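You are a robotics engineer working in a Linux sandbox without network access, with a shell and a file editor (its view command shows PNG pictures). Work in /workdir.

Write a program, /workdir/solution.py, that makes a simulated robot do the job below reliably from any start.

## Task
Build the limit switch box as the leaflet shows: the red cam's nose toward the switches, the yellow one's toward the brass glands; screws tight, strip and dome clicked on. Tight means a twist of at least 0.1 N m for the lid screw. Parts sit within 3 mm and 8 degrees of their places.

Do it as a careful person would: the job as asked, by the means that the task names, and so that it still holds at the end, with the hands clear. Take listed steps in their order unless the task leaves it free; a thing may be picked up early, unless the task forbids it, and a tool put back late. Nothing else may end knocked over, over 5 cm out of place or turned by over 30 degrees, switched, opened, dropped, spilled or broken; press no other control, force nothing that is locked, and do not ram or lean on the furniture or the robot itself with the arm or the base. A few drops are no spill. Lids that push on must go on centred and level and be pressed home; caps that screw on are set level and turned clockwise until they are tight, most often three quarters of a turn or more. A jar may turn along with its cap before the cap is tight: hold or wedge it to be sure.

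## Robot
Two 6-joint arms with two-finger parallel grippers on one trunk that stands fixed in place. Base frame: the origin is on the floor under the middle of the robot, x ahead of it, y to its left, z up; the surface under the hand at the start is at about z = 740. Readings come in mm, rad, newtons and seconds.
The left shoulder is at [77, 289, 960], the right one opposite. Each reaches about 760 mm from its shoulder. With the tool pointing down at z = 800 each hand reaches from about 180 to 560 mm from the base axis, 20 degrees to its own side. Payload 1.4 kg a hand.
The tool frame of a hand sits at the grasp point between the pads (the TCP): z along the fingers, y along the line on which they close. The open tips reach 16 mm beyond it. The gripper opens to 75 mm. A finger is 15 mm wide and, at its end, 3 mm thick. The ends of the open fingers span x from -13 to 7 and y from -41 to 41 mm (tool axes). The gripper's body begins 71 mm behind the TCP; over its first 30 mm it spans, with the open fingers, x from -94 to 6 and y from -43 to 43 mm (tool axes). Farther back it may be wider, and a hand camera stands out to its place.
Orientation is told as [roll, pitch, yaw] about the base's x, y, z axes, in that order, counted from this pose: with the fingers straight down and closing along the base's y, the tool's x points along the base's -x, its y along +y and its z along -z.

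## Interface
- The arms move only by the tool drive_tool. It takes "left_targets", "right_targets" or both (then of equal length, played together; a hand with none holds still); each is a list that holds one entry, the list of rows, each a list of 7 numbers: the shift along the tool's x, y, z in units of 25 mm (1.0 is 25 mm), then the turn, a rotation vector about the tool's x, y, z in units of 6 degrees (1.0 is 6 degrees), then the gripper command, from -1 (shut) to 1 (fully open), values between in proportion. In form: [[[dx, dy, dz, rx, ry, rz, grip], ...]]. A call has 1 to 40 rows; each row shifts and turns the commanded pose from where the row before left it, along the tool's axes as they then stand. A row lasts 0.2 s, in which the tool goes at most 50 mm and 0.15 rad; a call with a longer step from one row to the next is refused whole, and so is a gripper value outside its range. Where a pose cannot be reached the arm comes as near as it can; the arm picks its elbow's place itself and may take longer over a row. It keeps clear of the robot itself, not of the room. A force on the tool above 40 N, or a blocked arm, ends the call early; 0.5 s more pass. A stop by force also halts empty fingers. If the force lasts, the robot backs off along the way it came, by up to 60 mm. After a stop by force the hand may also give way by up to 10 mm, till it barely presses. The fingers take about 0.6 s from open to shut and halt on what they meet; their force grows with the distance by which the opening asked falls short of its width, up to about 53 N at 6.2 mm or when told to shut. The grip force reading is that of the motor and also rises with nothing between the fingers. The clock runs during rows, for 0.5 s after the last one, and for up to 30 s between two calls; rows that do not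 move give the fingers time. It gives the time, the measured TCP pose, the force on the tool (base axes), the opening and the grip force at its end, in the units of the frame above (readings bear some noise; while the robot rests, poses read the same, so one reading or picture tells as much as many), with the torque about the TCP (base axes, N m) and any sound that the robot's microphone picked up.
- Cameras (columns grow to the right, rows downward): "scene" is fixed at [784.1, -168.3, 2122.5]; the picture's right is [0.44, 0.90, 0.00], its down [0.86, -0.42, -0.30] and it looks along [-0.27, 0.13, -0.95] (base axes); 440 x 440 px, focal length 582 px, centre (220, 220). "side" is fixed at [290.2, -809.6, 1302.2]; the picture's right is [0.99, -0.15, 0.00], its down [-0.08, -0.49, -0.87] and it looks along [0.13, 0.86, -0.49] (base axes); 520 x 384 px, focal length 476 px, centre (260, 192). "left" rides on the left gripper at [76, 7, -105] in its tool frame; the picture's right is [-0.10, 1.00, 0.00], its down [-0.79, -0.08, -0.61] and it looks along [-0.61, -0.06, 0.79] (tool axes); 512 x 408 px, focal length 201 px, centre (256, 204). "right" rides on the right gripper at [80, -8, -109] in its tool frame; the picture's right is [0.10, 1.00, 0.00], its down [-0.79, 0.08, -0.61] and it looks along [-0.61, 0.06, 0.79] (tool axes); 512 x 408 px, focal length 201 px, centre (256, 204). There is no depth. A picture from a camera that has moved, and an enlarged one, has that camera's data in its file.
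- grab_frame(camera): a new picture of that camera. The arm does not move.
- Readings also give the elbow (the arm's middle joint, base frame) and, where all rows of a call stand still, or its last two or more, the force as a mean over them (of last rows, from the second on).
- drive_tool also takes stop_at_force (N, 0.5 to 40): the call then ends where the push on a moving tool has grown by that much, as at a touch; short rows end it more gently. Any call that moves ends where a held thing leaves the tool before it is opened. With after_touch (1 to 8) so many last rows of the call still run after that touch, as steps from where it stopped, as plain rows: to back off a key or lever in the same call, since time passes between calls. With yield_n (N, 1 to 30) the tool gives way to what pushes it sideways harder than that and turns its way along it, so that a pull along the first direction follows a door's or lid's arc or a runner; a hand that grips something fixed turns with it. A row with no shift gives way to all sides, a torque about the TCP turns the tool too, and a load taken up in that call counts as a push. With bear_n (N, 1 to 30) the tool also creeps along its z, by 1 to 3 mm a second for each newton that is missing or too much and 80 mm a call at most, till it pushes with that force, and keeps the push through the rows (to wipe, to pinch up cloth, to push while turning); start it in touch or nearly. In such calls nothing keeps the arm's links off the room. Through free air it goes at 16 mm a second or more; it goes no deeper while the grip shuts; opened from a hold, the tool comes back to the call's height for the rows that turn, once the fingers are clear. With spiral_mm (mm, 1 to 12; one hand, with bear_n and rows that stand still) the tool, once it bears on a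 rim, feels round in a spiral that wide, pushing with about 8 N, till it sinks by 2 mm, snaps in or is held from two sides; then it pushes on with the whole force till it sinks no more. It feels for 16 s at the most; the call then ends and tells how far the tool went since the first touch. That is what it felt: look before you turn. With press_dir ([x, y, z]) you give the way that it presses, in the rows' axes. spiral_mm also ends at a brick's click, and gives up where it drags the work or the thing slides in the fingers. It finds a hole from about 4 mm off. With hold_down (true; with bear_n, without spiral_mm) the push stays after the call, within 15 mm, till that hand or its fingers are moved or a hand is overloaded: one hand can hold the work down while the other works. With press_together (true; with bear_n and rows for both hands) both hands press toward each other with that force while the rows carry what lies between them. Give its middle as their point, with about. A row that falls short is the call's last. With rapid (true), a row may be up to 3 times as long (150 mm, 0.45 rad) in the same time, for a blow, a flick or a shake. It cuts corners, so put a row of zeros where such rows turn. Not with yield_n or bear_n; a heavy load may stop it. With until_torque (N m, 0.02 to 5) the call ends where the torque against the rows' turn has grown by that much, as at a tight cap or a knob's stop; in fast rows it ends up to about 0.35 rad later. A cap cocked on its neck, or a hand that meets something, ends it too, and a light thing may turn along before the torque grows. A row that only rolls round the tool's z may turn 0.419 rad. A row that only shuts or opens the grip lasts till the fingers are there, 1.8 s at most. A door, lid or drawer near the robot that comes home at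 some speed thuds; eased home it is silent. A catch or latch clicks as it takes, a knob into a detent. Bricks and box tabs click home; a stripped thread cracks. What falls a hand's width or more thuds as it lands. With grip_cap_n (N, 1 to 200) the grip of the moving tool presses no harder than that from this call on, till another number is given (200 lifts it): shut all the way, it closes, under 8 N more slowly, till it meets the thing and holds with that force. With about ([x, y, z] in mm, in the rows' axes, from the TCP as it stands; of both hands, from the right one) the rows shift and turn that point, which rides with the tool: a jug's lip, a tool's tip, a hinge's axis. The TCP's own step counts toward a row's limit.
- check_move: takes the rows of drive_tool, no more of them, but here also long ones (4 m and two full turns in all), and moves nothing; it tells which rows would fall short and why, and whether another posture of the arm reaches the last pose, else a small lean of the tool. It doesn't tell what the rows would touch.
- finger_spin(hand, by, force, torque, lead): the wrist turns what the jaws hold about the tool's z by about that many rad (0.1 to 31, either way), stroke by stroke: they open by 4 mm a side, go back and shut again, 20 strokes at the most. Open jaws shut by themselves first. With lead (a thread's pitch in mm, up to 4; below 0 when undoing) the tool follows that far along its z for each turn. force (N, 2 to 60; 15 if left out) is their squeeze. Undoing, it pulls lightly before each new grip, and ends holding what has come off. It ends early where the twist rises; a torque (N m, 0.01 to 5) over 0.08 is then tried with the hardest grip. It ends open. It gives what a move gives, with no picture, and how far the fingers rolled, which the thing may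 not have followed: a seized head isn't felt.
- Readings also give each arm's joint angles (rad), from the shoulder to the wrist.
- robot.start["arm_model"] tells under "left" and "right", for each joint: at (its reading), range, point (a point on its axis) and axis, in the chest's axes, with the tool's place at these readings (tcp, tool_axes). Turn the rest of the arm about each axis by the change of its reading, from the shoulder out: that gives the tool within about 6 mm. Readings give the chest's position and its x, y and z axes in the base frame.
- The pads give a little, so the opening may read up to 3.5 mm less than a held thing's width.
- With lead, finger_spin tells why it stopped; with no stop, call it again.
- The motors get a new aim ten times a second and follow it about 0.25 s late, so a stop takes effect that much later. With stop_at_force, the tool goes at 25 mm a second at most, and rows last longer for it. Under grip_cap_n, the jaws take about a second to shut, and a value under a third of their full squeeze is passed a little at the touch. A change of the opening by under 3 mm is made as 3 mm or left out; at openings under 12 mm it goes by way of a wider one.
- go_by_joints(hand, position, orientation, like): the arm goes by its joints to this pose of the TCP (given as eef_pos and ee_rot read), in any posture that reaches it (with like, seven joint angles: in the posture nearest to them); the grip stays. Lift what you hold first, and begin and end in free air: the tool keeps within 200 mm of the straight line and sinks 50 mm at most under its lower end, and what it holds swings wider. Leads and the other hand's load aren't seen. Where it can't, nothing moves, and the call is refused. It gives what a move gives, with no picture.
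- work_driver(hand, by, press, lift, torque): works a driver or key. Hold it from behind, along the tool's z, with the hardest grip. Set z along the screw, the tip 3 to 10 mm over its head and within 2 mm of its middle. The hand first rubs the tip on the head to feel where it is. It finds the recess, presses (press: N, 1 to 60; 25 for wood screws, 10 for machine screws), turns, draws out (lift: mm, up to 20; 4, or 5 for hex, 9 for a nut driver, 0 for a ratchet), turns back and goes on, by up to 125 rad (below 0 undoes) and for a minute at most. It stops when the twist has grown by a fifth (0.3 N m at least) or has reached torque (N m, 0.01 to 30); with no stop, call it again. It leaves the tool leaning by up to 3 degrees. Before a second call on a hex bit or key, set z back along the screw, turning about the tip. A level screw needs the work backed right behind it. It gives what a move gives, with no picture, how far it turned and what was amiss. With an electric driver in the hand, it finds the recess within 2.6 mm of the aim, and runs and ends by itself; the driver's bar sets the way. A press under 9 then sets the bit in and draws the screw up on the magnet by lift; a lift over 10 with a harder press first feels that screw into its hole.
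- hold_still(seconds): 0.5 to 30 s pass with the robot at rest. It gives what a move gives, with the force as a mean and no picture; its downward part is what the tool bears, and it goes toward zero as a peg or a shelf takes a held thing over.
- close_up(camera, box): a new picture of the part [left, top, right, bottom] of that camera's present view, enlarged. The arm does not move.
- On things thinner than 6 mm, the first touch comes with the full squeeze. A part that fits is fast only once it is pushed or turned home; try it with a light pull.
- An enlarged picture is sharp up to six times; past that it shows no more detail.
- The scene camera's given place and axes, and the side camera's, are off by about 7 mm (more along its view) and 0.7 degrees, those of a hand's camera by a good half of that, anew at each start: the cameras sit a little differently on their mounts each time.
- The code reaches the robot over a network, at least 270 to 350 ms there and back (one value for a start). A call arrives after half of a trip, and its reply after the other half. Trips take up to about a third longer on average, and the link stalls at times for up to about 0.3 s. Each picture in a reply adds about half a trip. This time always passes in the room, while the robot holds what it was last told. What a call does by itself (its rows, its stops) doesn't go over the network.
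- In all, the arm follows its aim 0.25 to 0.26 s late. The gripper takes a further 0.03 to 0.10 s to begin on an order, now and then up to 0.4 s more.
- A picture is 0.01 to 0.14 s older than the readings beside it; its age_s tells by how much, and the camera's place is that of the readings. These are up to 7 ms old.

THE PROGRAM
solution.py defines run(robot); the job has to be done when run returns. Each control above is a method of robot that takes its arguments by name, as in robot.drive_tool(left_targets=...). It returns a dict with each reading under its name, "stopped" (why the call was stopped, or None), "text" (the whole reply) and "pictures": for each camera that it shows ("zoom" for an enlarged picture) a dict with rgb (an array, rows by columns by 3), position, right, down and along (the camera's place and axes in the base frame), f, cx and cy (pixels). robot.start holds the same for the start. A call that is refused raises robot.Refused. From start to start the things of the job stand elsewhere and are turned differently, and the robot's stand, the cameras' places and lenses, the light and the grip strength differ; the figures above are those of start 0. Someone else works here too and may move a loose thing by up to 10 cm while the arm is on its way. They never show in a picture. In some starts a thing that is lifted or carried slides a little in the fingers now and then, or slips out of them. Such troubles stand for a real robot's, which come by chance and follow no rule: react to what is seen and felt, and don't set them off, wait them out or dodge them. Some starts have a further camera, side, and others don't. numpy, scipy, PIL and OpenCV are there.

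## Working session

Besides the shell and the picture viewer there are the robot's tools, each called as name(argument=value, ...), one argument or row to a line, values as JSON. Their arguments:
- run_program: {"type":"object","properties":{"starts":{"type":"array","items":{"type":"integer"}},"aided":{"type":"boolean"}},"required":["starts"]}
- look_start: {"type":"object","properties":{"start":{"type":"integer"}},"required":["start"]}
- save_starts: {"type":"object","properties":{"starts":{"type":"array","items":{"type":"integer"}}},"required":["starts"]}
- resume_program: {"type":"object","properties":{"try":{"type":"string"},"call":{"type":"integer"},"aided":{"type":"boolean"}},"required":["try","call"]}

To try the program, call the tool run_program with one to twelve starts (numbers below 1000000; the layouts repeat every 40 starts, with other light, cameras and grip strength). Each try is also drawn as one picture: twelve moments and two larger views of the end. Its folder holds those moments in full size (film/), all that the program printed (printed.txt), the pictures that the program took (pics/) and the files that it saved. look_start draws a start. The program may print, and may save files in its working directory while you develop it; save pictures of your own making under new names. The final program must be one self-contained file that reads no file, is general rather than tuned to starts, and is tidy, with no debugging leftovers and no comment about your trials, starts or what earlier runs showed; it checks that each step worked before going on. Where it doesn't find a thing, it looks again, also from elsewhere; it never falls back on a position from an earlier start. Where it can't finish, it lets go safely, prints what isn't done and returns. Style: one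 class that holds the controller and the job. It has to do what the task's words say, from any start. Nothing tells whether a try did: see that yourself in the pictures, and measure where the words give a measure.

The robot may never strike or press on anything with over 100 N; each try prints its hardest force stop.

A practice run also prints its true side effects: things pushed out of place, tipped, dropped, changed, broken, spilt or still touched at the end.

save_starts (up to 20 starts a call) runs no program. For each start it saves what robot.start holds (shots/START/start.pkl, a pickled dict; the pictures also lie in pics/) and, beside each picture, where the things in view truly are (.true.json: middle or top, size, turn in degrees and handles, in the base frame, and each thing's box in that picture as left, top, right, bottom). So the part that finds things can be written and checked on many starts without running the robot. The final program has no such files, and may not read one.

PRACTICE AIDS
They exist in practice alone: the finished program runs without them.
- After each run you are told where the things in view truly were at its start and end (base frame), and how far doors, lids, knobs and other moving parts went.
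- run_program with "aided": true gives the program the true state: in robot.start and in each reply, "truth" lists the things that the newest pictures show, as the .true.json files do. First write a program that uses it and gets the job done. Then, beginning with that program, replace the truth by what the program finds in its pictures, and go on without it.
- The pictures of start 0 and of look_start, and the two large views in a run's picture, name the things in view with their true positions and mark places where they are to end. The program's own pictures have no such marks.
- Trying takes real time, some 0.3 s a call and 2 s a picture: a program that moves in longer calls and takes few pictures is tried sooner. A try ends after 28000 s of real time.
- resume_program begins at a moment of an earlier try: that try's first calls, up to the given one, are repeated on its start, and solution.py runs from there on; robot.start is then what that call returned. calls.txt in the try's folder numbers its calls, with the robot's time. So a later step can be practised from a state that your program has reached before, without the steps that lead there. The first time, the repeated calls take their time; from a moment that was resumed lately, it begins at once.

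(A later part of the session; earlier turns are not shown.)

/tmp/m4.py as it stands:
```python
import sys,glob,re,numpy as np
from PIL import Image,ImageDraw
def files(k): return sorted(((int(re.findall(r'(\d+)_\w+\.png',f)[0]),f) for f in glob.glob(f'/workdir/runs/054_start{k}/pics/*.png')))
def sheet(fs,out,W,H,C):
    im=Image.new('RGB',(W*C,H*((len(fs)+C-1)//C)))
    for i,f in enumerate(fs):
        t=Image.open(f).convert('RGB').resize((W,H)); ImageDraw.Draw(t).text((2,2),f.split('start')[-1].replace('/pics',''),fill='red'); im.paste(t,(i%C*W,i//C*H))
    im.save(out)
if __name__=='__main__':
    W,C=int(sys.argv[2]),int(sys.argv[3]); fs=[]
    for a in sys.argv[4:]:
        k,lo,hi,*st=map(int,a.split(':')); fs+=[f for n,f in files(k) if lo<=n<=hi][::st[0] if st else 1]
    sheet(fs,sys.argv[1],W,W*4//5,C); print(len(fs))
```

View /tmp/s.png

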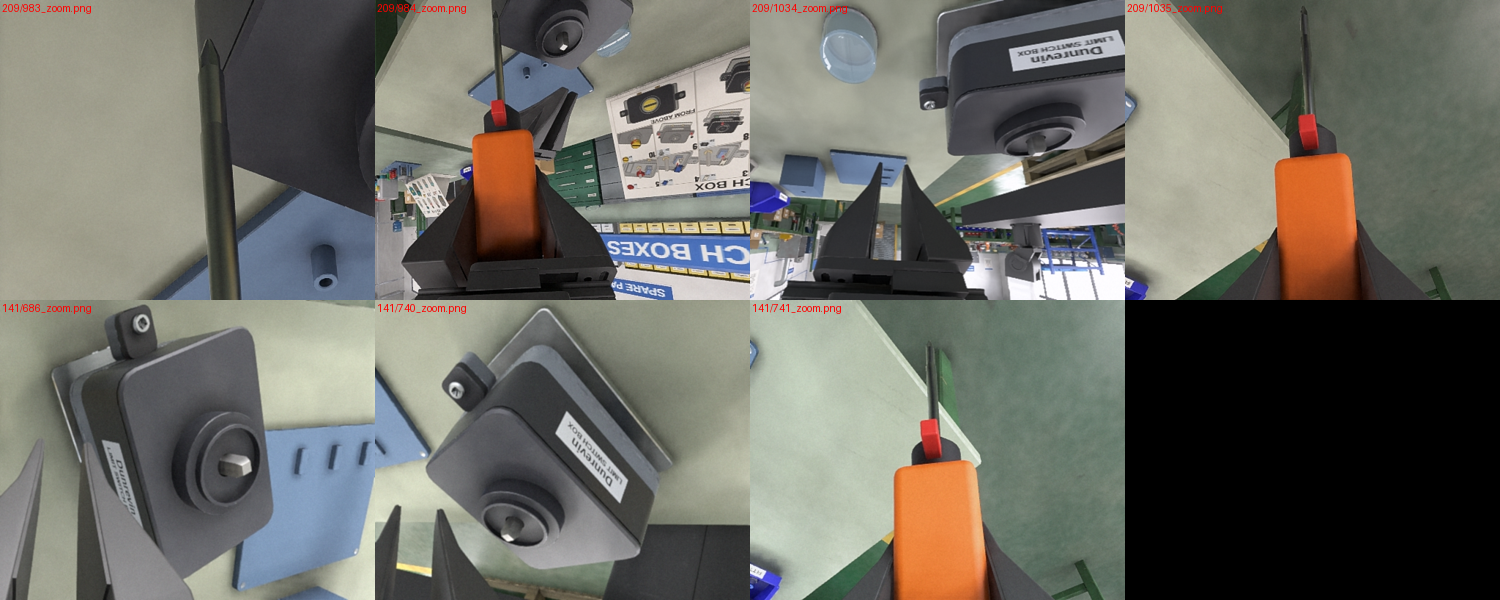

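View /tmp/a.png

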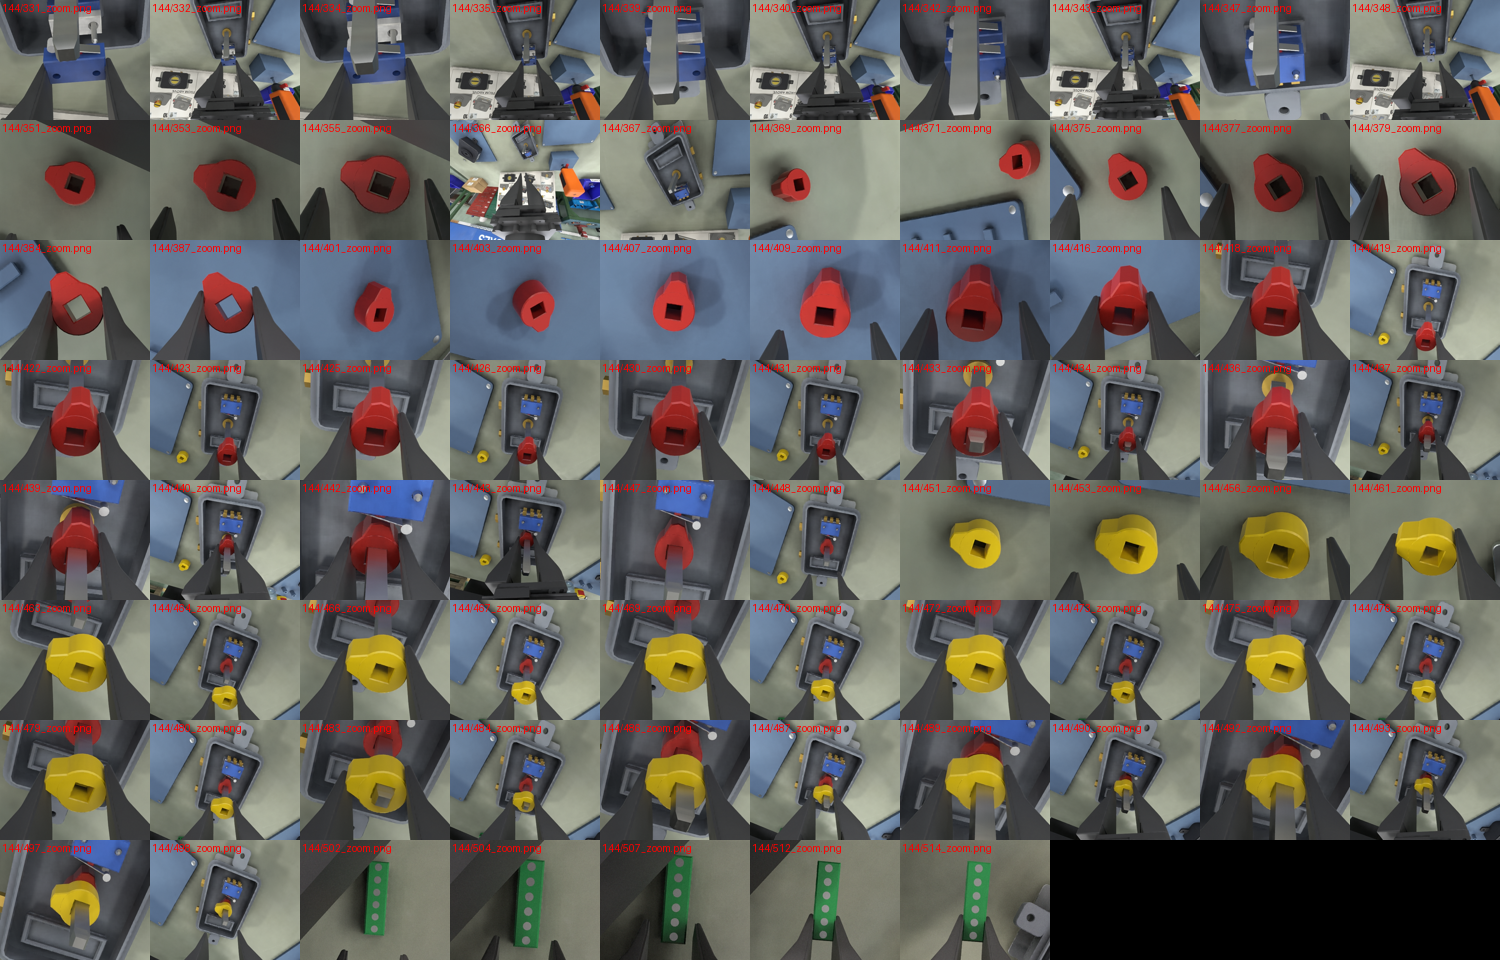

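View /tmp/b.png

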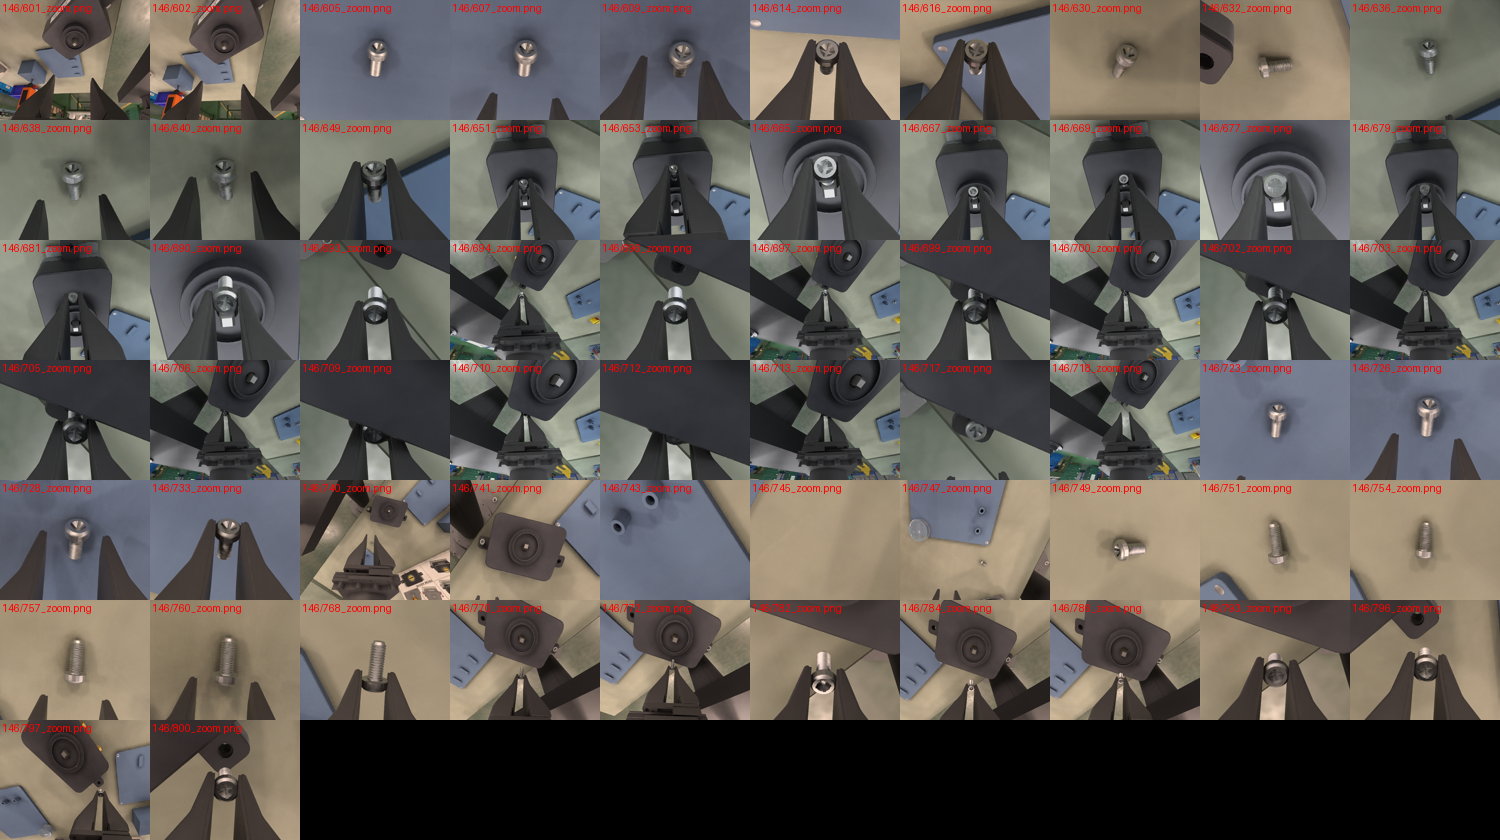

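```bash
cd /workdir; python3 /tmp/m4.py /tmp/s.png 500 3 209:987:988 209:1033:1034; cmp solution.py runs/054_start147/solution.py && echo "same as tested"; grep -n "^import\|^from\|^class \|print(" solution.py | cut -c1-140; grep -niE "truth|pickle|open\(|debug|trial|layout|start [0-9]|run [0-9]|todo:" solution.py | cut -c1-140
```

```text
4
same as tested
8:import functools
9:import itertools
10:import re
12:import cv2
13:import numpy as np
14:from scipy.optimize import least_squares
15:from scipy.sparse.csgraph import dijkstra
1344:class Assembler:
2613:                print(f'Mishap: {mishap}')
2721:            print('The box is built.')
2723:            print(f'Stopped, as {failure}. Not done:', '; '.join(words for words, *_ in todo))
2727:            print(f'The hands could not be cleared, as {failure}.')
2718:            while todo:
```

View /tmp/s.png

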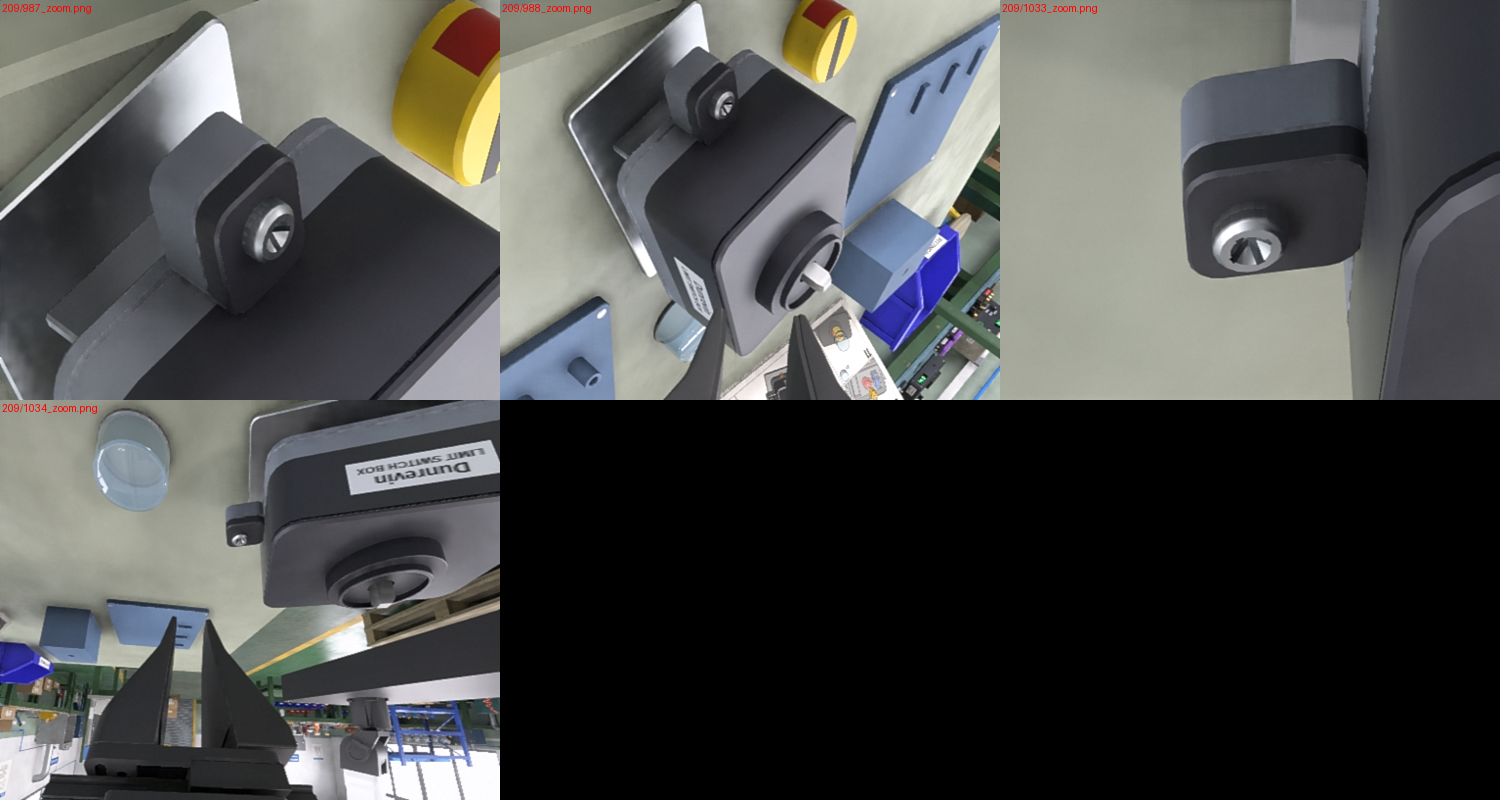

